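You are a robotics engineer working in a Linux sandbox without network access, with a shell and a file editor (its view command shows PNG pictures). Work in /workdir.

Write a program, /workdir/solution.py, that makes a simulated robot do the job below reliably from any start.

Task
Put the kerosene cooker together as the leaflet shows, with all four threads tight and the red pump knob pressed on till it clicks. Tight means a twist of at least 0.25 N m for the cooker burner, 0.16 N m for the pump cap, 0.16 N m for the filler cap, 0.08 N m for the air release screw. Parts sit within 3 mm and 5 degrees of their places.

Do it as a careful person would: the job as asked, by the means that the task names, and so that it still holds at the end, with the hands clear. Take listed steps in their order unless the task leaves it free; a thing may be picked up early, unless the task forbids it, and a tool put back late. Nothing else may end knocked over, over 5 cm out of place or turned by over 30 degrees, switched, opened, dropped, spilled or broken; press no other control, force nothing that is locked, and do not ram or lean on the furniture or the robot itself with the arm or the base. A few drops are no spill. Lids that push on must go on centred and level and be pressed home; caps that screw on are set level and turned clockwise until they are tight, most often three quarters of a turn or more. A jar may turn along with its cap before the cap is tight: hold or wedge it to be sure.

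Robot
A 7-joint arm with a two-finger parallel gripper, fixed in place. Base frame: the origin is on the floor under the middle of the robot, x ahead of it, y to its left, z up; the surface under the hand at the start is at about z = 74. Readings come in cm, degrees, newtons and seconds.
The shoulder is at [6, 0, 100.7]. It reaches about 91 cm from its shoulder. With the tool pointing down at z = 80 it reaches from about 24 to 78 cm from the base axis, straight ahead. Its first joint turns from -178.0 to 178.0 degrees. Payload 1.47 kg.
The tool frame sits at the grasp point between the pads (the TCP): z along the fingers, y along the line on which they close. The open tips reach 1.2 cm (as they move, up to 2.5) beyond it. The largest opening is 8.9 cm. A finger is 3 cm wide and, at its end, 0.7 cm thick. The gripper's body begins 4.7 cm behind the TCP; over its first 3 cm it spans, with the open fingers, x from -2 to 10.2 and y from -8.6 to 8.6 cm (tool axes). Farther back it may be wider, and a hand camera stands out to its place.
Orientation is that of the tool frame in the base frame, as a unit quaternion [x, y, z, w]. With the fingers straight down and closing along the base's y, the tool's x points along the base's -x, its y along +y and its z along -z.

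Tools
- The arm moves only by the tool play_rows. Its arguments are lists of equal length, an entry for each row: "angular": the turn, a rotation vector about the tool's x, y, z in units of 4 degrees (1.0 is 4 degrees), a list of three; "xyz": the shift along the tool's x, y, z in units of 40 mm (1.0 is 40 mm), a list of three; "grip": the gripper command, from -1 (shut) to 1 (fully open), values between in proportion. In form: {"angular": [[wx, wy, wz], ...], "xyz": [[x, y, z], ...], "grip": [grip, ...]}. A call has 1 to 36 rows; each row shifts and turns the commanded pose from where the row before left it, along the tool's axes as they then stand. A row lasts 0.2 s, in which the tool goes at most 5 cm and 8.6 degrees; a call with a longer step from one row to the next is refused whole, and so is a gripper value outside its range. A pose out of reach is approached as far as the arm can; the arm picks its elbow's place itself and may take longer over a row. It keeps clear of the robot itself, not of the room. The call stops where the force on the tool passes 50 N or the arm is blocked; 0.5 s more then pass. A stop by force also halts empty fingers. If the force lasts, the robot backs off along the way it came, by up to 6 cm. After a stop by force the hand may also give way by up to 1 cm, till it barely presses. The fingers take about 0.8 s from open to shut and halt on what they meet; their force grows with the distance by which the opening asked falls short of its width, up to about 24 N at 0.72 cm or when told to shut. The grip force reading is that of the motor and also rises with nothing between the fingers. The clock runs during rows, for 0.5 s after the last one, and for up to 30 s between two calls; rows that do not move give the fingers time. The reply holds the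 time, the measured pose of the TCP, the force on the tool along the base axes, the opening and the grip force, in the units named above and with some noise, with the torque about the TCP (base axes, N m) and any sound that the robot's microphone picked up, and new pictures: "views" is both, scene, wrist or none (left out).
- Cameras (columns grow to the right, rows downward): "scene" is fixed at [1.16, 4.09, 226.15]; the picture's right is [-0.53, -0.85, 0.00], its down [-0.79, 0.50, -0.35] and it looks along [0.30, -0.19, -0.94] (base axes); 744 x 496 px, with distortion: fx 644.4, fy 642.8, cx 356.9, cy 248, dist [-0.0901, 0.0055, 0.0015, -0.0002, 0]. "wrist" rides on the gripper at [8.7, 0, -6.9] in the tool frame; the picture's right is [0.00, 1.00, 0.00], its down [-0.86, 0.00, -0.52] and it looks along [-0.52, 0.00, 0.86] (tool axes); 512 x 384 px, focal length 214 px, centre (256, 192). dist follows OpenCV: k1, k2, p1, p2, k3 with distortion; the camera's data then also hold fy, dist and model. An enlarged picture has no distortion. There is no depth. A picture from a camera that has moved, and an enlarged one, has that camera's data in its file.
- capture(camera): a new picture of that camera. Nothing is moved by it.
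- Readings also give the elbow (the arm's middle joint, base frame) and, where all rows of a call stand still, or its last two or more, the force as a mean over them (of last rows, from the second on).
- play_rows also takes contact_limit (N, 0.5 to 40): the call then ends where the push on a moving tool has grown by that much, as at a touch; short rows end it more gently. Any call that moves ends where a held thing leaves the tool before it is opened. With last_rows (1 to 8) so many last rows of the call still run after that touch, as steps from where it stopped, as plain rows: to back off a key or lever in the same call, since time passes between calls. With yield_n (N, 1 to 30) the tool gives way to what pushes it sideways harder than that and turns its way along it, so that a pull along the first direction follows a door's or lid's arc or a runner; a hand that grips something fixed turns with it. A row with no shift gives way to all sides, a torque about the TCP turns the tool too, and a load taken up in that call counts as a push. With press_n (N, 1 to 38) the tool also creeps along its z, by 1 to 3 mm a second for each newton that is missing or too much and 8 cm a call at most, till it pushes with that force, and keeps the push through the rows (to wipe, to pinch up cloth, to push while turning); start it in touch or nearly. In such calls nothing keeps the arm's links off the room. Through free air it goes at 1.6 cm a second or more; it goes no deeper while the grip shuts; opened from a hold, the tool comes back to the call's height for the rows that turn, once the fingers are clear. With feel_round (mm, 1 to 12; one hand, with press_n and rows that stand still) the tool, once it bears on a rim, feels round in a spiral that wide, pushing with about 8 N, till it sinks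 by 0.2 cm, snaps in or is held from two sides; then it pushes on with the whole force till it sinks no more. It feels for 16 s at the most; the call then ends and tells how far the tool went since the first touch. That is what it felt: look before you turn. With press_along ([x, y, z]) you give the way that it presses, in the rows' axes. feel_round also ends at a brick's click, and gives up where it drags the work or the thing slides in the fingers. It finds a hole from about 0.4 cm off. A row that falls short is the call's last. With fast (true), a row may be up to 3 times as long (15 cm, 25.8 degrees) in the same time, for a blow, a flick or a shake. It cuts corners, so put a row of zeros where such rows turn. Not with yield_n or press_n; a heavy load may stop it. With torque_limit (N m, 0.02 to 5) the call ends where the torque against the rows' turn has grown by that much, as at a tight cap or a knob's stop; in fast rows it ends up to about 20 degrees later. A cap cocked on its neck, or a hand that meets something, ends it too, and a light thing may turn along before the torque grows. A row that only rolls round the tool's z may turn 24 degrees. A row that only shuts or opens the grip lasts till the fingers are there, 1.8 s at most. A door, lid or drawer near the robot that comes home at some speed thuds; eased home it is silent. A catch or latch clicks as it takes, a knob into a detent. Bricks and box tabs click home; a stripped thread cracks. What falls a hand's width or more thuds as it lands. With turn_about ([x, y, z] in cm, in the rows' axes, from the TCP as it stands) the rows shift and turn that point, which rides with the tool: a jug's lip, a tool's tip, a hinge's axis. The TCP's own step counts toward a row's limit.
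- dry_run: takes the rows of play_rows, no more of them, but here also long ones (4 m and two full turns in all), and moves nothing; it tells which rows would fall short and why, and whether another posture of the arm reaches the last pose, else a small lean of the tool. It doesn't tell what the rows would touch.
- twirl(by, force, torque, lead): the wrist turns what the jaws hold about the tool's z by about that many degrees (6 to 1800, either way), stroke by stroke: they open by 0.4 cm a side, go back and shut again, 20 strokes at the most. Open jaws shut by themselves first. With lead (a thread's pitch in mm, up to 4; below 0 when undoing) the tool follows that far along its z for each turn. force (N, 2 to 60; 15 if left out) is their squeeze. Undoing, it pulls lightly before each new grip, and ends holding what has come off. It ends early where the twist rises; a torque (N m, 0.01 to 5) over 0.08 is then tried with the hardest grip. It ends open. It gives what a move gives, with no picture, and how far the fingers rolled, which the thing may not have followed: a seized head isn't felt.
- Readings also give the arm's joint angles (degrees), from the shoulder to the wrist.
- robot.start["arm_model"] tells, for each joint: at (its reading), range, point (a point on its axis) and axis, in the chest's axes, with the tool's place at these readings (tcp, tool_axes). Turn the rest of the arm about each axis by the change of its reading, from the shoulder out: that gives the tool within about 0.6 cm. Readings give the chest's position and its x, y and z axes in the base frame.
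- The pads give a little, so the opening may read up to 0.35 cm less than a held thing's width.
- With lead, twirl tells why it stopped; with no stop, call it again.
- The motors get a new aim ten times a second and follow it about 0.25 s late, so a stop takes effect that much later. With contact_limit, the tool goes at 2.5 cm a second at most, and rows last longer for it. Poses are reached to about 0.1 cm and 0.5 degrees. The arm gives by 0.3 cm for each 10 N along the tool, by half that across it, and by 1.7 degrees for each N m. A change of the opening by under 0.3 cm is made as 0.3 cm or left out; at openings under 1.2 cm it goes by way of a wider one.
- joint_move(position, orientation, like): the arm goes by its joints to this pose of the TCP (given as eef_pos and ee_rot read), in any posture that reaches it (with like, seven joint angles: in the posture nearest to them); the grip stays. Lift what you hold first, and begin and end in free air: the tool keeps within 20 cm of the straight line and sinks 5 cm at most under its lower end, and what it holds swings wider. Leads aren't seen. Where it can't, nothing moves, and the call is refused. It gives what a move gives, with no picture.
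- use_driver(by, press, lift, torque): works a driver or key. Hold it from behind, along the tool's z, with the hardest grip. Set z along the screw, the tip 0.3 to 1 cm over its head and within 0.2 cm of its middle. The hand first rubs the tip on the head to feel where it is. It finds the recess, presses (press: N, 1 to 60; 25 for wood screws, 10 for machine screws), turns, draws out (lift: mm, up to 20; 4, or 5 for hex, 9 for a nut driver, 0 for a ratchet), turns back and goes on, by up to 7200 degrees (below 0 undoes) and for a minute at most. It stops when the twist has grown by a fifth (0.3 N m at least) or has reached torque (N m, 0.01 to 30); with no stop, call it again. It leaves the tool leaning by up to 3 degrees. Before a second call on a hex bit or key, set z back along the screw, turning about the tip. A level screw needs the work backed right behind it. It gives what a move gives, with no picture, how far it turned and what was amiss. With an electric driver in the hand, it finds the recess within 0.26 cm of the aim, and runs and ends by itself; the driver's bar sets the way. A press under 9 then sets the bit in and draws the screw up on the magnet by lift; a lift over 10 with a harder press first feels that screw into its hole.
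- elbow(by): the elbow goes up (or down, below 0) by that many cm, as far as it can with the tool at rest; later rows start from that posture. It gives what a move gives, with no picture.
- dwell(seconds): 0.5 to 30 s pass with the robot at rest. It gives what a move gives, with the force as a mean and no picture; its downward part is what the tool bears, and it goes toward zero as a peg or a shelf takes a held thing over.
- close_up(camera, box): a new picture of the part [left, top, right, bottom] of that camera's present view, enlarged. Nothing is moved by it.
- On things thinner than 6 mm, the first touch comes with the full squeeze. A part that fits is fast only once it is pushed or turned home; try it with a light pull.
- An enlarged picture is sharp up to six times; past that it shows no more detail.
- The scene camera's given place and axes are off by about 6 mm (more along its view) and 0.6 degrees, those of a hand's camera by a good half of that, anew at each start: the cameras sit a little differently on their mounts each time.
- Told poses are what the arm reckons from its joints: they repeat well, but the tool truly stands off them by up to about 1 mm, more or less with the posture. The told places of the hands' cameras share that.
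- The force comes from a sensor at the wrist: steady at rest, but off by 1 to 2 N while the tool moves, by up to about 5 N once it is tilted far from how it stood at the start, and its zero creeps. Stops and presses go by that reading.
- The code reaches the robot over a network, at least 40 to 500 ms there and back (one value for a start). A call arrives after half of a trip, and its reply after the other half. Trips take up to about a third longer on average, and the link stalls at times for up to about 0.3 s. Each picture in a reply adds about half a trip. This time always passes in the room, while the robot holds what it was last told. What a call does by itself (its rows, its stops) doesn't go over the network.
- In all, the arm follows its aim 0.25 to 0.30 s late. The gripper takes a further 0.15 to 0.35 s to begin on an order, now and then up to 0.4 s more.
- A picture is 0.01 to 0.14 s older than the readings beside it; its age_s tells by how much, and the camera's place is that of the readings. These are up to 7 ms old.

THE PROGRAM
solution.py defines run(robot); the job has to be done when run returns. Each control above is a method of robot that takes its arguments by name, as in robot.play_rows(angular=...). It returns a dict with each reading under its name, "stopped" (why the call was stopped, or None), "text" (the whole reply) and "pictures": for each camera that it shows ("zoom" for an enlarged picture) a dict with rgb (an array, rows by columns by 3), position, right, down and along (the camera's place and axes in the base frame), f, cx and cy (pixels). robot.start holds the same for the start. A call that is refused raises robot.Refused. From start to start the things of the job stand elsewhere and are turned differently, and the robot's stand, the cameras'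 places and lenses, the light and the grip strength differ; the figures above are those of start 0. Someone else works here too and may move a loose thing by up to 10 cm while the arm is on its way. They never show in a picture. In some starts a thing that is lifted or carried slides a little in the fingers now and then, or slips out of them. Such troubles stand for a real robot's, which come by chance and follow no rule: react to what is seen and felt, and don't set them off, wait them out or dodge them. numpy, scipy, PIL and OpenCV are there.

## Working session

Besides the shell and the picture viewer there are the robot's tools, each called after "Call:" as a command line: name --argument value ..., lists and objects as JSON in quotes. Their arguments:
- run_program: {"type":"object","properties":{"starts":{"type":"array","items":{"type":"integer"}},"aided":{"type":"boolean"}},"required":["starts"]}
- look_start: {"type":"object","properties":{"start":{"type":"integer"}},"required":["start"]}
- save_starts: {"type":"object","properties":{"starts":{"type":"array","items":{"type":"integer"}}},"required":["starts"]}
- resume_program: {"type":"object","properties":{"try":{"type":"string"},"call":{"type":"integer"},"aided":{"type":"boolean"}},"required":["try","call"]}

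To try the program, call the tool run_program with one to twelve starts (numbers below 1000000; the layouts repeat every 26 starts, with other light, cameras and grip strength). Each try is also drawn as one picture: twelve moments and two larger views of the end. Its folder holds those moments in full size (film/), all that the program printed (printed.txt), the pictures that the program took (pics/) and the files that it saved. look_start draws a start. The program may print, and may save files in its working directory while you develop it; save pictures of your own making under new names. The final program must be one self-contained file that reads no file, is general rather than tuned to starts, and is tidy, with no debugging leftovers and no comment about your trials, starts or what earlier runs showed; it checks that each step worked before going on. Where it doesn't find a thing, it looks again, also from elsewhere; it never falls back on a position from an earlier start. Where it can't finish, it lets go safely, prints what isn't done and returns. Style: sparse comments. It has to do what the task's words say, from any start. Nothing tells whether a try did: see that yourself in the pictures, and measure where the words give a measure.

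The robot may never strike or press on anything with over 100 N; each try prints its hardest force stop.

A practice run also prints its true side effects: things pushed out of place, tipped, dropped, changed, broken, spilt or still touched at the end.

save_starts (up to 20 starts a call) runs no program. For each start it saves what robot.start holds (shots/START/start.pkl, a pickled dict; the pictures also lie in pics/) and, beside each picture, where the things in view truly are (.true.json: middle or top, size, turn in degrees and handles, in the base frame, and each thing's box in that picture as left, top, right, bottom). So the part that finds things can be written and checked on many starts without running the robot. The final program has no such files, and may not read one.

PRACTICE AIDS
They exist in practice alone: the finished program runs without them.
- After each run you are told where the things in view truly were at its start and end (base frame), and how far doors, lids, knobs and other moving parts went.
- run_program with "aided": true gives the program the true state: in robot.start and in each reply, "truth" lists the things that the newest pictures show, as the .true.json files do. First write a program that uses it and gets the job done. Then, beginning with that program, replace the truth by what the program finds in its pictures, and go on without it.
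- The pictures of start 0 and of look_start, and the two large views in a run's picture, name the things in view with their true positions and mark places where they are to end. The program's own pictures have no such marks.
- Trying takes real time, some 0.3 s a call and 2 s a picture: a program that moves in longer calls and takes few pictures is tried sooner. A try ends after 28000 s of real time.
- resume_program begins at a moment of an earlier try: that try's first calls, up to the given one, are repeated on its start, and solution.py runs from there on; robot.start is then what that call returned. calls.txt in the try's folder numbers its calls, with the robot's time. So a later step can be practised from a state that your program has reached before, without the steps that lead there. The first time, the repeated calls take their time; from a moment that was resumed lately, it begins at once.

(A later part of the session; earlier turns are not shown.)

```bash
cd /workdir && wc -l src/*.py && ls runs | tail -20
```

```text
  202 src/a_geometry.py
   61 src/b_things.py
  217 src/c_pictures.py
  117 src/d_survey.py
  207 src/e_arm.py
  140 src/f_parts.py
  217 src/g_scene.py
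  485 src/h_job.py
 1646 total
019_start109
019_start110
019_start111
020_start112
020_start113
020_start114
020_start115
020_start116
020_start117
020_start118
020_start119
020_start120
020_start121
020_start122
020_start123
021_start19
021_start3
021_start8
022_start3
023_start8
```

```bash
cd /workdir && cat src/a_geometry.py src/b_things.py
```

```text
"""Puts the kerosene cooker together in the order of its leaflet. Units: cm, degrees, N."""
import contextlib
import itertools
import re

import cv2
import numpy as np
from scipy import ndimage
from scipy.optimize import least_squares
from scipy.spatial.transform import Rotation

TABLE = 74.0
UP = np.array([0.0, 0.0, 1.0])


class Trouble(Exception):
    """A step did not work out."""


# ---------------------------------------------------------------- geometry

def turn(axis, degrees):
    c, s = np.cos(np.radians(degrees)), np.sin(np.radians(degrees))
    i, j = {'x': (1, 2), 'y': (2, 0), 'z': (0, 1)}[axis]
    R = np.eye(3)
    R[i, i], R[i, j], R[j, i], R[j, j] = c, -s, s, c
    return R


def pose(position=(0, 0, 0), R=None):
    T = np.eye(4)
    T[:3, 3] = position
    if R is not None:
        T[:3, :3] = R
    return T


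def twist(x):
    """The pose of a shift x[:3] and a rotation vector x[3:]."""
    return pose(x[:3], cv2.Rodrigues(np.radians(np.asarray(x[3:6], float)))[0])


def inverse(T):
    return pose(-T[:3, :3].T @ T[:3, 3], T[:3, :3].T)


def apply(T, points):
    return np.asarray(points, float) @ T[:3, :3].T + T[:3, 3]


def raised(T, height):
    return pose(height * UP) @ T


def standing(x, y, yaw=0.0):
    return pose([x, y, TABLE], turn('z', yaw))


def heading(vector):
    return np.degrees(np.arctan2(vector[1], vector[0]))


def wrap(degrees):
    return (degrees + 180) % 360 - 180


def unit(vector):
    return vector / np.maximum(np.linalg.norm(vector, axis=-1, keepdims=True), 1e-9)


def tilt(T):
    return np.degrees(np.arccos(np.clip(T[2, 2], -1, 1)))


def apart(A, B):
    return np.linalg.norm(A[:2, 3] - B[:2, 3])


def hand_axes(yaw, lean=0.0):
    """Fingers down, the camera's side towards yaw and lifted by lean."""
    return turn('z', yaw) @ turn('x', 180) @ turn('y', lean)


def hand_angles(T):
    yaw = heading(T[:3, 1]) + 90
    z = turn('z', -yaw) @ T[:3, 2]
    return yaw, np.degrees(np.arctan2(z[0], -z[2]))


def circle(radius, z, x=0.0, y=0.0):
    t = np.linspace(0, 2 * np.pi, int(np.clip(30 * radius, 24, 60)), endpoint=False)
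    return np.c_[x + radius * np.cos(t), y + radius * np.sin(t), z + 0 * t, -np.sin(t), np.cos(t), 0 * t]


def lines(corners, gap=0.15, closed=False):
    corners = np.array(corners, float)
    samples = []
    for a, b in zip(corners, np.roll(corners, -1, 0) if closed else corners[1:]):
        n = max(1, int(np.linalg.norm(b - a) / gap))
        samples += [np.r_[a + (b - a) * (i + 0.5) / n, unit(b - a)] for i in range(n)]
    return np.array(samples)


def polygon(radius, z, sides, first):
    return lines([turn('z', first + 360 * i / sides) @ [radius, 0, z] for i in range(sides)], closed=True)


def tube(outer, low, high, inner=-1e3):
    return pose([0, 0, -(low + high) / 2]), 'tube', (inner, outer, (high - low) / 2)


def box(low, high):
    low, high = np.array(low, float), np.array(high, float)
    return pose(-(low + high) / 2), 'box', np.abs(high - low) / 2


class Shape:
    """Sharp edges and round flanks to match with pictures, and solids that hide or obstruct."""

    def __init__(self, edges=(), solids=(), flanks=()):
        self.edges = np.vstack([np.zeros((0, 6)), *edges])
        self.solids = list(solids)
        self.flanks = [f if len(f) == 4 else (np.eye(4), *f) for f in flanks]

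    def __add__(self, other):
        return Shape([self.edges, other.edges], self.solids + other.solids, self.flanks + other.flanks)

    def at(self, T):
        edges = np.c_[apply(T, self.edges[:, :3]), self.edges[:, 3:] @ T[:3, :3].T]
        return Shape([edges], [(S @ inverse(T), kind, size) for S, kind, size in self.solids],
                     [(T @ F, *size) for F, *size in self.flanks])

    def distance(self, points):
        nearest = np.full(np.shape(points)[:-1], np.inf)
        for S, kind, size in self.solids:
            q = apply(S, points)
            if kind == 'box':
                d = np.abs(q) - size
            else:
                r = np.hypot(q[..., 0], q[..., 1])
                d = np.stack([np.maximum(size[0] - r, r - size[1]), np.abs(q[..., 2]) - size[2]], -1)
            nearest = np.minimum(nearest, np.linalg.norm(np.maximum(d, 0), axis=-1) + np.minimum(d.max(-1), 0))
        return nearest

    def hides(self, points, eye, near_eye=False):
        """Whether it stands in the line of sight, close to the points or close to the eye."""
        steps = np.r_[0.12, 0.22, 0.35, np.arange(0.5, 3, 0.18), np.arange(3, 16, 0.45)][None]
        if near_eye:
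            steps = np.maximum(steps, np.linalg.norm(eye - points, axis=1)[:, None] - 20 + steps)
        return (self.distance(points[:, None] + unit(eye - points)[:, None] * steps[..., None]) < -0.025).any(1)

    def outline(self, eye):
        """Points and tangents of the edges that face the eye."""
        edges = [self.edges]
        for F, radius, low, high in self.flanks:
            e = apply(inverse(F), eye)
            spread = np.degrees(np.arccos(min(1, radius / np.hypot(e[0], e[1]))))
            for side in (-spread, spread):
                R = turn('z', heading(e) + side)
                edges.append(lines(apply(F, [R @ [radius, 0, low], R @ [radius, 0, high]]),
                                   max(0.12, (high - low) / 25)))
        edges = np.vstack(edges)
        return edges[~self.hides(edges[:, :3], eye)]


def revolved(circles, tubes, flanks=()):
    return Shape([circle(*c) for c in circles], [tube(*t) for t in tubes], flanks)


def fourfold(shape):
    return sum((shape.at(pose(R=turn('z', a))) for a in (90, 180, 270)), shape)


def finger_tip(opening):
    """How far the tips stand beyond the TCP: they swing on links 5.5 cm long."""
    return np.sqrt(5.5 ** 2 - (opening / 2 - 0.9) ** 2) - 3.0


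def gripper(opening):
    tip, y = finger_tip(opening), opening / 2
    solids = [box([-2.2, -5.2, -16], [2.2, 5.2, -4.5])]
    for s in (-1, 1):
        solids += [box([-1.6, s * (y - 0.03), tip - 4], [1.6, s * (y + 1.0), tip + 0.1]),
                   box([-1.7, s * (y + 0.3), tip - 5], [1.7, s * (y + 1.8), tip - 2]),
                   box([-1.7, s * min(y, max(1.2, y - 1)), -9], [1.7, s * (y + 4.4), tip - 4.2])]
    return Shape(solids=solids)


def hand_balls(opening):
    """Balls (x, y, z, radius) that wrap the hand, in the tool's frame."""
    tip, y = finger_tip(opening), opening / 2
    balls = [(9.5, 0, -8.1, 2.3), (7, 0, -10.8, 1.2), (5, 0, -13, 1.5),
             (0, 0, -17, 4.3), (0, 0, -21, 4.8), (0, 0, -25, 5)]
    balls += [(-4.3, b, z, 1.6) for b in (-1.6, 0, 1.6) for z in (-9.4, -11.5, -13.5)]
    balls += [(0, b, z, r) for b in (-2.9, 0, 2.9) for z, r in ((-6.8, 2.3), (-10, 2.8), (-13.5, 3.4))]
    for s in (-1, 1):
        balls += [(x, s * (y + r), tip - back, r) for x in (-1.15, -0.4, 0.4, 1.15)
                  for back, r in ((0.35, 0.37), (1.1, 0.42), (2, 0.5), (3, 0.6))]
        balls += [(x, s * (y + 0.9), tip - 4.5, 1.2) for x in (-0.6, 0.6)]
        balls += [(0, s * (y + 1.8), tip - 6.3, 1.6), (0, s * (3.6 + 0.8 * y), -7.3, 1.6)]
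    return np.array(balls, float)


# ---------------------------------------------------------------- the things, each with its foot at the origin

CUP = revolved([(2.69, 1.4), (2.49, 1.4), (0.54, 0.28)], [(2.69, 0, 1.4, 2.49), (2.69, 0, 0.28, 0.54)],
               [(2.7, 0.2, 1.3)])
BURNER = revolved([(0.6, 5.68), (2.9, 4.3), (2.05, 5.8), (2.26, 5.8)],
                  [(2.3, 4.3, 5.8, 2.0), (2.9, 4, 4.3), (0.6, 4.3, 5.68), (1.28, 0, 1.6), (1.1, 2.2, 4)])
WHOLE_BURNER = BURNER + revolved([(1.28, 0), (0.6, 0), (1.28, 1.6), (2.9, 4)], [], [(1.28, 0.1, 1.5), (2.28, 4.5, 5.6)])
INNER_CAP = revolved([(1.0, 2.5), (1.2, 2.3)], [(1.2, 0, 2.3), (1.0, 0, 2.5)], [(1.2, 0.2, 2.2)])
OUTER_CAP = revolved([(1.7, 3.17), (1.9, 2.97)], [(1.9, 0, 2.97), (1.7, 0, 3.17)], [(1.9, 0.2, 2.9)])
WIND_RING = revolved([(2.78, 2.6), (2.38, 2.6)], [(2.78, 0, 2.6, 2.38)], [(2.78, 0.2, 2.5)])
FILLER_CAP = revolved([(1.4, 1.6), (1.6, 1.4)], [(1.6, 0, 1.4), (1.4, 0, 1.6)])
PUMP_CAP = revolved([(0.41, 1.45), (1.56, 1.45)], [(1.56, 0, 1.45, 0.41)])
KNOB = revolved([(1.1, 1.9), (1.3, 1.7), (1.3, 0.05)], [(1.3, 0, 1.7), (1.1, 0, 1.9)], [(1.3, 0.2, 1.6)])
LEG = revolved([(0.2, 14.1), (0.6, 12.8), (0.6, 0.15)], [(0.6, 0, 12.8), (0.4, 12.8, 13.7)],
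               [(0.6, 0.5, 12.6), (0.4, 12.9, 13.6)])
SPIGOT = revolved([(0.2, 14.1), (0.6, 12.8)], [(0.6, 0, 12.8), (0.4, 12.8, 13.7)], [(0.4, 12.9, 13.6)])
PLUNGER = revolved([(0.22, 9.8), (0.85, 3.05)], [(0.85, 0, 3.05), (0.34, 3, 9.6)], [(0.34, 3.6, 9.5)])
WHOLE_PLUNGER = Shape([circle(0.85, 3.05), circle(0.85, 1.5), circle(0.5, 0)], PLUNGER.solids,
                      [(0.85, 0.2, 2.9), (0.33, 3.2, 9.5)])

PAN_SUPPORT = fourfold(Shape(
    [circle(0.46, 1.4, 7.5, 7.5), circle(1.08, 1.4, 7.5, 7.5)]
    + [lines([(x, s * 0.6, 1.4), (x, s * 6.2, 1.4)], 0.5) for x in (7.1, 7.9) for s in (-1, 1)]
    + [lines([(7.9, -0.25, 2), (3.4, -0.25, 2), (3.4, 0.25, 2), (7.9, 0.25, 2)], 0.4)],
    [box([7.1, -7.5, 0], [7.9, 7.5, 1.42]), box([3.4, -0.25, 0.6], [7.9, 0.25, 2])]
) + revolved([], [(1.08, 0, 1.4, 0.46)]).at(pose([7.5, 7.5, 0])))

WING = [(0.82, 1.15), (1.43, 1.64), (1.48, 1.79), (1.48, 2.23), (1.38, 2.48), (1.13, 2.58)]
AIR_SCREW = Shape(
    [circle(0.82, 0), circle(0.42, 0), circle(0.82, 1.1)]
    + [lines([(x, y, z) for x, z in WING] + [(-x, y, z) for x, z in WING[::-1]], 0.1) for y in (-0.25, 0.25)],
    [tube(0.82, 0, 1.1), box([-1.43, -0.25, 1.65], [1.43, 0.25, 2.4]), box([-1.1, -0.25, 1.38], [1.1, 0.25, 2.55]),
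     box([-0.8, -0.25, 1], [0.8, 0.25, 2])], [(0.82, 0.05, 1.05)])

LEGS = [f'leg {i + 1}' for i in range(4)]
LEG_HOLES = (-8.0, -2.667, 2.667, 8.0)
HOLDER = Shape([lines([(-10.5, -3, 3.6), (10.5, -3, 3.6), (10.5, 3, 3.6), (-10.5, 3, 3.6)], 0.5, True)],
               [box([-10.5, -3, 0], [10.5, 3, 3.6])])
BLOCK = Shape([lines([(-2.8, -2.8, 4), (2.8, -2.8, 4), (2.8, 2.8, 4), (-2.8, 2.8, 4)], 0.3, True), circle(0.95, 4)],
              [box([-2.8, -2.8, 0], [2.8, 2.8, 3.75])])
LEAFLET = Shape([lines([(0, -21, 20), (0, -21, 0.3), (0, 21, 0.3), (0, 21, 20)], 0.8)],
                [box([0, -21, 0], [0.5, 21, 29.7])]).at(pose(R=turn('y', 30))) \
    + Shape(solids=[box([0, -21, 0], [18, 21, 1]), box([7, -21, 0], [16, 21, 12])])

# The body's origin is under the burner's stud; x runs to the tank, y to the pump's end of it.
SOCKETS = [(-7.5, -7.5), (-7.5, 7.5), (7.5, -7.5), (7.5, 7.5)]
VALVE, FILLER, PUMP = (17.2, -6.63), (17.2, -0.43), (17.2, 5.97)
STUD = Shape([circle(0.39, 6.87), polygon(1.3, 5.2, 6, 30)], [tube(0.45, 5.2, 6.8), tube(1.12, 0, 5.2)])
SOCKET = revolved([(1.05, 5.13), (0.82, 5.13)], [(1.05, 0, 5.13)])
VALVE_STUD = revolved([(0.2, 12.2)], [(0.25, 11, 12.15), (0.65, 10, 11)], [(0.25, 11.3, 12.1)])
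FILLER_NECK = revolved([(1.0, 12.1)], [(1.0, 10, 12.1)])
PUMP_NECK = revolved([(1.2, 12.2), (1.04, 12.2)], [(1.2, 10, 12.2, 1.04)])
FRAME = Shape(solids=[tube(5.1, -9.7, 9.7)]).at(pose([17.2, 0, 5.5], turn('x', 90))) \
    + fourfold(Shape(solids=[box([7.2, -7.5, 0], [7.8, 7.5, 2.6])])) \
    + Shape(solids=[box([0, -0.4, 2.5], [13, 0.4, 4]), box([-0.9, -7.5, 0], [0.9, 7.5, 1]),
                    box([7.5, -8, 0], [22, 8, 1])])
FITTINGS = [(STUD, (0, 0, 6)), (VALVE_STUD, (*VALVE, 12)), (FILLER_NECK, (*FILLER, 12)), (PUMP_NECK, (*PUMP, 12))] \
    + [(SOCKET, (*s, 5)) for s in SOCKETS]
BODY = sum((shape.at(pose([x, y, 0])) for shape, (x, y, _) in FITTINGS), FRAME)
```

```bash
cd /workdir && cat src/c_pictures.py src/d_survey.py
```

```text
# ---------------------------------------------------------------- pictures

CLEAR = 0.38  # the share of a shape's edges that a picture has to bear out


class Picture:
    """A pinhole picture. mount corrects the told camera; hand is what of the robot may be in the way."""

    def __init__(self, data, mount=np.zeros(6), hand=Shape()):
        self.rgb, self.f = data['rgb'], data['f']
        self.centre = np.array([data['cx'], data['cy']]) - 0.5
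        if 'dist' in data:
            K = np.array([[self.f, 0, self.centre[0]], [0, data['fy'], self.centre[1]], [0, 0, 1]])
            square = K.copy()
            square[1, 1] = self.f
            self.rgb = cv2.undistort(self.rgb, K, np.array(data['dist'], float), None, square)
        axes = np.array([data['right'], data['down'], data['along']]).T
        self.told = pose(data['position'], Rotation.from_matrix(axes).as_matrix())
        self.camera = self.told @ twist(mount)
        self.hand = hand
        self.tone = np.sqrt(self.rgb.astype(np.float32) + 4)
        self.fields = {}

    @property
    def eye(self):
        return self.camera[:3, 3]

    def project(self, points):
        q = (points - self.eye) @ self.camera[:3, :3]
        return self.f * q[..., :2] / np.maximum(q[..., 2:], 0.1) + self.centre

    def scale(self, point):
        """Pixels to a centimetre at that point."""
        return self.f / np.linalg.norm(point - self.eye)

    def frames(self, points, margin=3):
        uv = self.project(points)
        return ((uv >= margin) & (uv <= np.array(self.rgb.shape[1::-1]) - 1 - margin)).all(-1)

    def outline(self, shape, T, others=Shape()):
        """The shape's edge samples, in its own frame, that this picture shows."""
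        edges = shape.outline(apply(inverse(T), self.eye))
        edges = edges[self.frames(apply(T, edges[:, :3]))]
        points = apply(T, edges[:, :3])
        return edges[~(self.hand.hides(points, self.eye, True) | others.hides(points, self.eye))]

    def normals(self, points, tangents):
        t = unit(self.project(points + 0.01 * tangents) - self.project(points))
        return np.stack([t[..., 1], -t[..., 0]], -1)

    def field(self, shrink):
        """Edge directions as doubled angles, of length near 1 on any clear edge."""
        if shrink not in self.fields:
            small = cv2.resize(self.tone, None, fx=1 / shrink, fy=1 / shrink, interpolation=cv2.INTER_AREA)
            small = cv2.GaussianBlur(small, (0, 0), 0.9 if shrink == 1 else 0.6)
            gx, gy = cv2.Sobel(small, -1, 1, 0) / 8, cv2.Sobel(small, -1, 0, 1) / 8
            power = (gx * gx + gy * gy).sum(2)
            power += max(0.1 ** 2, 3 * np.percentile(power, 40)) + 0.15 * cv2.dilate(power, np.ones((3, 3)))
            self.fields[shrink] = np.dstack([(gx * gx - gy * gy).sum(2) / power, 2 * (gx * gy).sum(2) / power])
        return self.fields[shrink]

    def agreement(self, points, tangents, shifts, grain):
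        """For each shift of the samples, the sum of how well they run along edges."""
        shrink = int(2 ** np.clip(np.round(np.log2(grain * self.scale(points.mean(0)))), 0, 4))
        n = self.normals(points, tangents)
        wanted = np.c_[n[:, 0] ** 2 - n[:, 1] ** 2, 2 * n[:, 0] * n[:, 1]].astype(np.float32)
        R = self.camera[:3, :3]
        q = ((points - self.eye) @ R).astype(np.float32) + (shifts @ R).astype(np.float32)[:, None]
        uv = q[..., :2] * (np.float32(self.f / shrink) / q[..., 2:])
        uv += ((self.centre + 0.5) / shrink - 0.5).astype(np.float32)
        return np.einsum('mnk,nk->m', cv2.remap(self.field(shrink), uv, None, cv2.INTER_LINEAR), wanted)

    def edges_near(self, points, tangents, reach):
        """The strongest edge across each sample: its pixel, the normal there, and a weight."""
        scale = self.scale(points.mean(0))
        reach = max(1.5, reach * scale)
        uv, n = self.project(points), self.normals(points, tangents)
        offsets = np.arange(-reach - 1.5, reach + 1.6, 0.5)
        across = (uv[:, None] + offsets[:, None] * n[:, None]).astype(np.float32)
        smooth = cv2.GaussianBlur(self.tone, (0, 0), max(0.8, 0.012 * scale))
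        profile = cv2.remap(smooth, across, None, cv2.INTER_LINEAR, borderMode=cv2.BORDER_REPLICATE)
        slope = np.linalg.norm(profile[:, 2:] - profile[:, :-2], axis=2)
        a, b, c, offsets = slope[:, :-2], slope[:, 1:-1], slope[:, 2:], offsets[2:-2]
        peaks = np.where((b > a) & (b >= c), b * np.exp(-(offsets / reach) ** 2), 0)
        best = np.arange(len(uv)), peaks.argmax(1)
        found = offsets[best[1]] + 0.25 * (a[best] - c[best]) / np.minimum(a[best] - 2 * b[best] + c[best], -1e-6)
        return uv + found[:, None] * n, n / scale, np.clip(peaks[best] / 0.25 - 0.2, 0, 1)


class Match:
    """Fits a shape to pictures. It may shift and turn by span, along and about the axes of pivot; each cm and
    degree of that takes cost off its score."""

    def __init__(self, pictures, shape, T, span, pivot=None, others=Shape(), cost=np.zeros(6)):
        self.pictures, self.shape, self.others, self.cost = pictures, shape, others, np.array(cost)
        self.pivot = pose(T[:3, 3]) if pivot is None else pivot
        self.rest = inverse(self.pivot) @ T
        self.span = np.array(span, float)
        self.x = np.zeros(6)
        self.score = 0.0

    def placed(self, x):
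        return self.pivot @ twist(x) @ self.rest

    @property
    def pose(self):
        return self.placed(self.x)

    @property
    def count(self):
        return sum(len(edges) for _, edges in self.sights(self.x))

    def sights(self, x):
        sights = [(p, p.outline(self.shape, self.placed(x), self.others)) for p in self.pictures]
        return [(p, edges) for p, edges in sights if len(edges) >= 8]

    def rate(self, sights, x, shifts, grain):
        T = self.placed(x)
        total = np.zeros(len(shifts))
        for p, edges in sights:
            total += p.agreement(apply(T, edges[:, :3]), edges[:, 3:] @ T[:3, :3].T,
                                 shifts @ self.pivot[:3, :3].T, grain)
        price = np.abs(x[:3] + shifts) @ self.cost[:3] + np.abs(x[3:]) @ self.cost[3:]
        return total / max(20, sum(len(edges) for _, edges in sights)) - price

    def search(self, grain=0.04, fine=0.03):
        """Coarse to fine over the whole span, following up the few best places."""
        lever = np.sqrt((apply(self.rest, self.shape.edges[:, :3]) ** 2).sum(1).mean())
        steps = np.r_[1, 1, 1, np.full(3, np.degrees(1 / lever))]
        while np.prod(2 * np.ceil(self.span / steps / grain) + 1) > 40000:
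            grain *= 1.2
        starts, counts = [self.x], np.ceil(self.span / steps / grain)
        while True:
            axes = [np.arange(-n, n + 1) * s * grain for n, s in zip(counts, steps)]
            shifts = np.array(list(itertools.product(*axes[:3])))
            found = []
            for start in starts:
                sights, seen_at = self.sights(start), start
                for angles in itertools.product(*axes[3:]):
                    x = start + np.r_[0, 0, 0, angles]
                    if np.abs(x - seen_at).max() > 20:
                        sights, seen_at = self.sights(x), x
                    scores = np.concatenate([self.rate(sights, x, part, grain)
                                             for part in np.array_split(shifts, 1 + len(shifts) // 4000)])
                    found += [(scores[i], x + np.r_[shifts[i], 0, 0, 0]) for i in np.argsort(-scores)[:40]]
            found.sort(key=lambda f: -f[0])
            starts = []
            for _, x in found[:400]:
                if len(starts) < 6 and all(np.abs((x - s) / steps).max() > 2.1 * grain for s in starts):
                    starts.append(x)
            if grain <= fine:
                self.score, self.x = found[0]
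                return self
            grain, counts = grain / 2, np.where(self.span > 0, [2, 2, 2, 1, 1, 1], 0)

    def refine(self, mount=None, reaches=(0.08, 0.05, 0.035)):
        """Least squares on the edges; with mount, the camera's seat is fitted too and returned."""
        free = self.span > 0
        count = free.sum()

        def spread(v):
            x = self.x.copy()
            x[free] = v[:count]
            if mount is not None:
                for p in self.pictures:
                    p.camera = p.told @ twist(v[count:])
            return x

        v = np.r_[self.x[free], [] if mount is None else mount]
        loose = np.r_[self.span[free], [] if mount is None else np.ones(6)]
        for reach in reaches:
            T = self.pose
            pairs = [(p, e[:, :3], *p.edges_near(apply(T, e[:, :3]), e[:, 3:] @ T[:3, :3].T, reach))
                     for p, e in self.sights(self.x)]

            def misfit(v):
                T = self.placed(spread(v))
                return np.concatenate([((p.project(apply(T, e)) - uv) * n).sum(1) * w for p, e, uv, n, w in pairs]
                                      + [0.02 * v / loose])

            v = least_squares(misfit, v, loss='cauchy', f_scale=0.4 * reach, x_scale=loose, max_nfev=15).x
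            self.x = spread(v)
        self.score = self.rate(self.sights(self.x), self.x, np.zeros((1, 3)), 0.03)[0]
        return self if mount is None else v[count:]


def locate(pictures, shape, T, span, **options):
    return Match(pictures, shape, T, span, **options).search().refine()


def calibrate(pictures, body):
    """The hand camera's true seat and the body's pose, from close-ups of the body's fittings."""
    pairs = []
    for p, (shape, spot) in pictures:
        match = Match([p], shape, body @ pose([spot[0], spot[1], 0]), [2.2, 2.2, 0, 0, 0, 0]).search()
        if match.score > 0.4:
            pairs.append((p, spot, p.project(apply(match.pose, [0, 0, spot[2]]))))

    def misfit(v):
        T = body @ twist([v[0], v[1], 0, 0, 0, v[2]])
        errors = []
        for p, spot, uv in pairs:
            p.camera = p.told @ twist(v[3:])
            errors += list((p.project(apply(T, spot)) - uv) / p.scale(apply(T, spot)))
        return np.r_[errors, 0.05 * v[3:]]

    v = least_squares(misfit, np.zeros(9), loss='soft_l1', f_scale=0.1).x
    v = least_squares(misfit, v, loss='cauchy', f_scale=0.05).x
    good = np.hypot(*misfit(v)[:-6].reshape(-1, 2).T) < 0.2
    if good.sum() < 8:
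        raise Trouble('the fittings of the body were not made out')
    match = Match([p for (p, _, _), ok in zip(pairs, good) if ok], BODY, body @ twist([v[0], v[1], 0, 0, 0, v[2]]),
                  [1, 1, 0, 0, 0, 3])
    mount = match.refine(v[3:], (0.12, 0.08, 0.05, 0.035))
    return mount, match.pose



# ---------------------------------------------------------------- finding things on the table

CELL = 0.4
CELLS = np.dstack(np.meshgrid(np.arange(-50, 115, CELL), np.arange(-110, 110, CELL), indexing='ij'))


class Looks:
    """How a thing shows from above: a patch of colour at some height, about the point centre."""

    def __init__(self, shape, colour, height, patch, size, symmetry=1, centre=(0, 0), rest=np.eye(4), spin=0):
        self.shape, self.colour, self.height, self.patch, self.size = shape, colour, height, patch, size
        self.symmetry, self.spin, self.step = symmetry, spin, min(15, 60 / size)
        self.inland = 3 if colour == 'paper' else -size / 2
        self.rest, self.offset = rest, pose([-centre[0], -centre[1], 0]) @ rest
        self.span = [1 + size / 10, 1 + size / 10, 0, 0, 0, 1.5 * self.step if symmetry > 1 else spin]


def slab(x, y):
    return Shape(solids=[box([-x, -y, -1], [x, y, 1])]), np.hypot(x, y)


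def disc(radius):
    return Shape(solids=[tube(radius, -1, 1)]), radius


class Survey:
    """Overview pictures, sorted by colour and laid flat on the table."""

    def __init__(self, table=None):
        self.views, self.table = [], table

    def add(self, picture):
        r, g, b = np.moveaxis(np.log(cv2.GaussianBlur(picture.rgb.astype(np.float32), (0, 0), 1.3) + 3), 2, 0)
        tint = np.dstack([r - g, g - b, (r + g) / 2])
        if self.table is None:
            self.table = self.warmest_plain(tint[::4, ::4].reshape(-1, 3))
        red, yellow, light = np.moveaxis(tint - self.table, 2, 0)
        masks = {'bare': (np.abs(red) < 0.08) & (np.abs(yellow) < 0.08) & (light > -0.7),
                 'green': red < -0.35, 'red': (red > 0.3) & (yellow < -0.1), 'brass': (yellow > 0.3) & (red > -0.2),
                 'wood': (red > 0.13) & (red < 0.65) & (np.abs(yellow - 0.15) < 0.25),
                 'paper': (np.abs(red) < 0.2) & (yellow < -0.08) & (light > -0.45)}
        masks['steel'] = ~masks['bare'] & (np.abs(red) < 0.3) & (yellow < 0.15) & ((yellow < -0.06) | (light < -0.6))
        u, v = np.meshgrid(np.arange(8, r.shape[1], 16), np.arange(8, r.shape[0], 16))
        rays = unit(np.dstack([u - picture.centre[0], v - picture.centre[1], picture.f + 0 * u]))
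        hidden = picture.hand.hides(apply(picture.camera, 20 * rays.reshape(-1, 3)), picture.eye).reshape(u.shape)
        masks['any'] = cv2.resize(np.uint8(~hidden), r.shape[::-1], interpolation=cv2.INTER_NEAREST) > 0
        self.views.append((picture, {name: np.uint8(255) * (mask & masks['any']) for name, mask in masks.items()}))

    @staticmethod
    def warmest_plain(tints):
        warmth = tints[:, 0] + tints[:, 1]
        level = np.percentile(warmth, 91)
        for _ in range(5):
            tint = np.median(tints[np.abs(warmth - level) < 0.07], 0)
            level = tint[0] + tint[1]
        return tint

    def share(self, colour, height=0.0, points=CELLS):
        """For points at that height, the share of the views in which they have the colour."""
        points = np.dstack([points, np.full(points.shape[:2], TABLE + height)])
        count, seen = np.zeros((2, *points.shape[:2]), np.float32)
        for picture, masks in self.views:
            uv = picture.project(points).astype(np.float32)
            count += cv2.remap(masks[colour], uv, None, cv2.INTER_LINEAR)
            seen += cv2.remap(masks['any'], uv, None, cv2.INTER_LINEAR)
        return count / np.maximum(seen, 255)

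    def table_top(self):
        """For each cell, how far it lies within the table's edge."""
        labels, _ = ndimage.label(ndimage.binary_opening(self.share('bare') > 0.6, iterations=3))
        top = np.zeros(labels.shape, np.uint8)
        if labels.any():
            wide = np.flatnonzero(np.bincount(labels.ravel())[1:] > 150 / CELL ** 2) + 1
            corners = np.argwhere(np.isin(labels, wide) if len(wide) else labels)[:, ::-1]
            cv2.fillConvexPoly(top, cv2.convexHull(np.int32(corners)), 1)
        return CELL * (ndimage.distance_transform_edt(top) - ndimage.distance_transform_edt(1 - top))

    def candidates(self, looks, free, count):
        """The likeliest poses of a patch of that colour and outline with bare table round it."""
        inside, around = self.share(looks.colour, looks.height), self.share('bare', looks.height)
        span = np.arange(-int(looks.size / CELL) - 6, int(looks.size / CELL) + 7) * CELL
        offsets = np.dstack([*np.meshgrid(span, span, indexing='ij'), np.zeros((len(span),) * 2)])
        found = []
        for yaw in np.arange(0, looks.symmetry, looks.step):
            gap = looks.patch.distance(offsets @ turn('z', yaw))
            core, band = np.float32(gap < 0.05), np.float32((gap > 0.7) & (gap < 2))
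            fill = cv2.filter2D(inside, -1, core / core.sum())
            fit = fill * (1 + cv2.filter2D(around - inside, -1, band / band.sum())) * free
            peaks = np.argwhere((fit == cv2.dilate(fit, np.ones((9, 9)))) & (fit > 0.25))
            found += [(fit[i, j], standing(*CELLS[i, j], yaw)) for i, j in peaks]
        best = []
        for fit, T in sorted(found, key=lambda f: -f[0]):
            if len(best) < count and all(apart(T, B) > 2.5 or T[:3, 0] @ B[:3, 0] < 0.9 for _, B in best):
                best.append((fit, T))
        return best

    def find(self, loads, others, catalogue):
        """Poses of the named things, each with the shape that it carries, away from the others: the best fits
        first, and no two at one place."""
        coarse = np.dstack([CELLS[::2, ::2], np.full(CELLS[::2, ::2].shape[:2], TABLE + 0.5)])
        free = cv2.resize(np.float32(others.distance(coarse) > 0.6), CELLS.shape[1::-1])
        fits, inland = [], self.table_top()
        for name, load in loads.items():
            for looks in catalogue[name]:
                shape = looks.shape + load
                for fit, T in self.candidates(looks, free * (inland > looks.inland), 4 + len(loads)):
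                    near = sorted([p for p, _ in self.views if p.frames(T[:3, 3])], key=lambda p: apart(p.camera, T))
                    match = Match(near[:3], shape, T @ looks.offset, looks.span, T, others).search(0.14, 0.04)
                    if match.score > 0.27 and match.count > 0.25 * len(looks.shape.edges):
                        fits.append((match.score + 0.1 * fit, name, match.pose))
        found = {}
        for _, name, T in sorted(fits, key=lambda f: -f[0]):
            if name not in found and all(apart(T, other) > 2.3 for other in found.values()):
                found[name] = T
        return found
```

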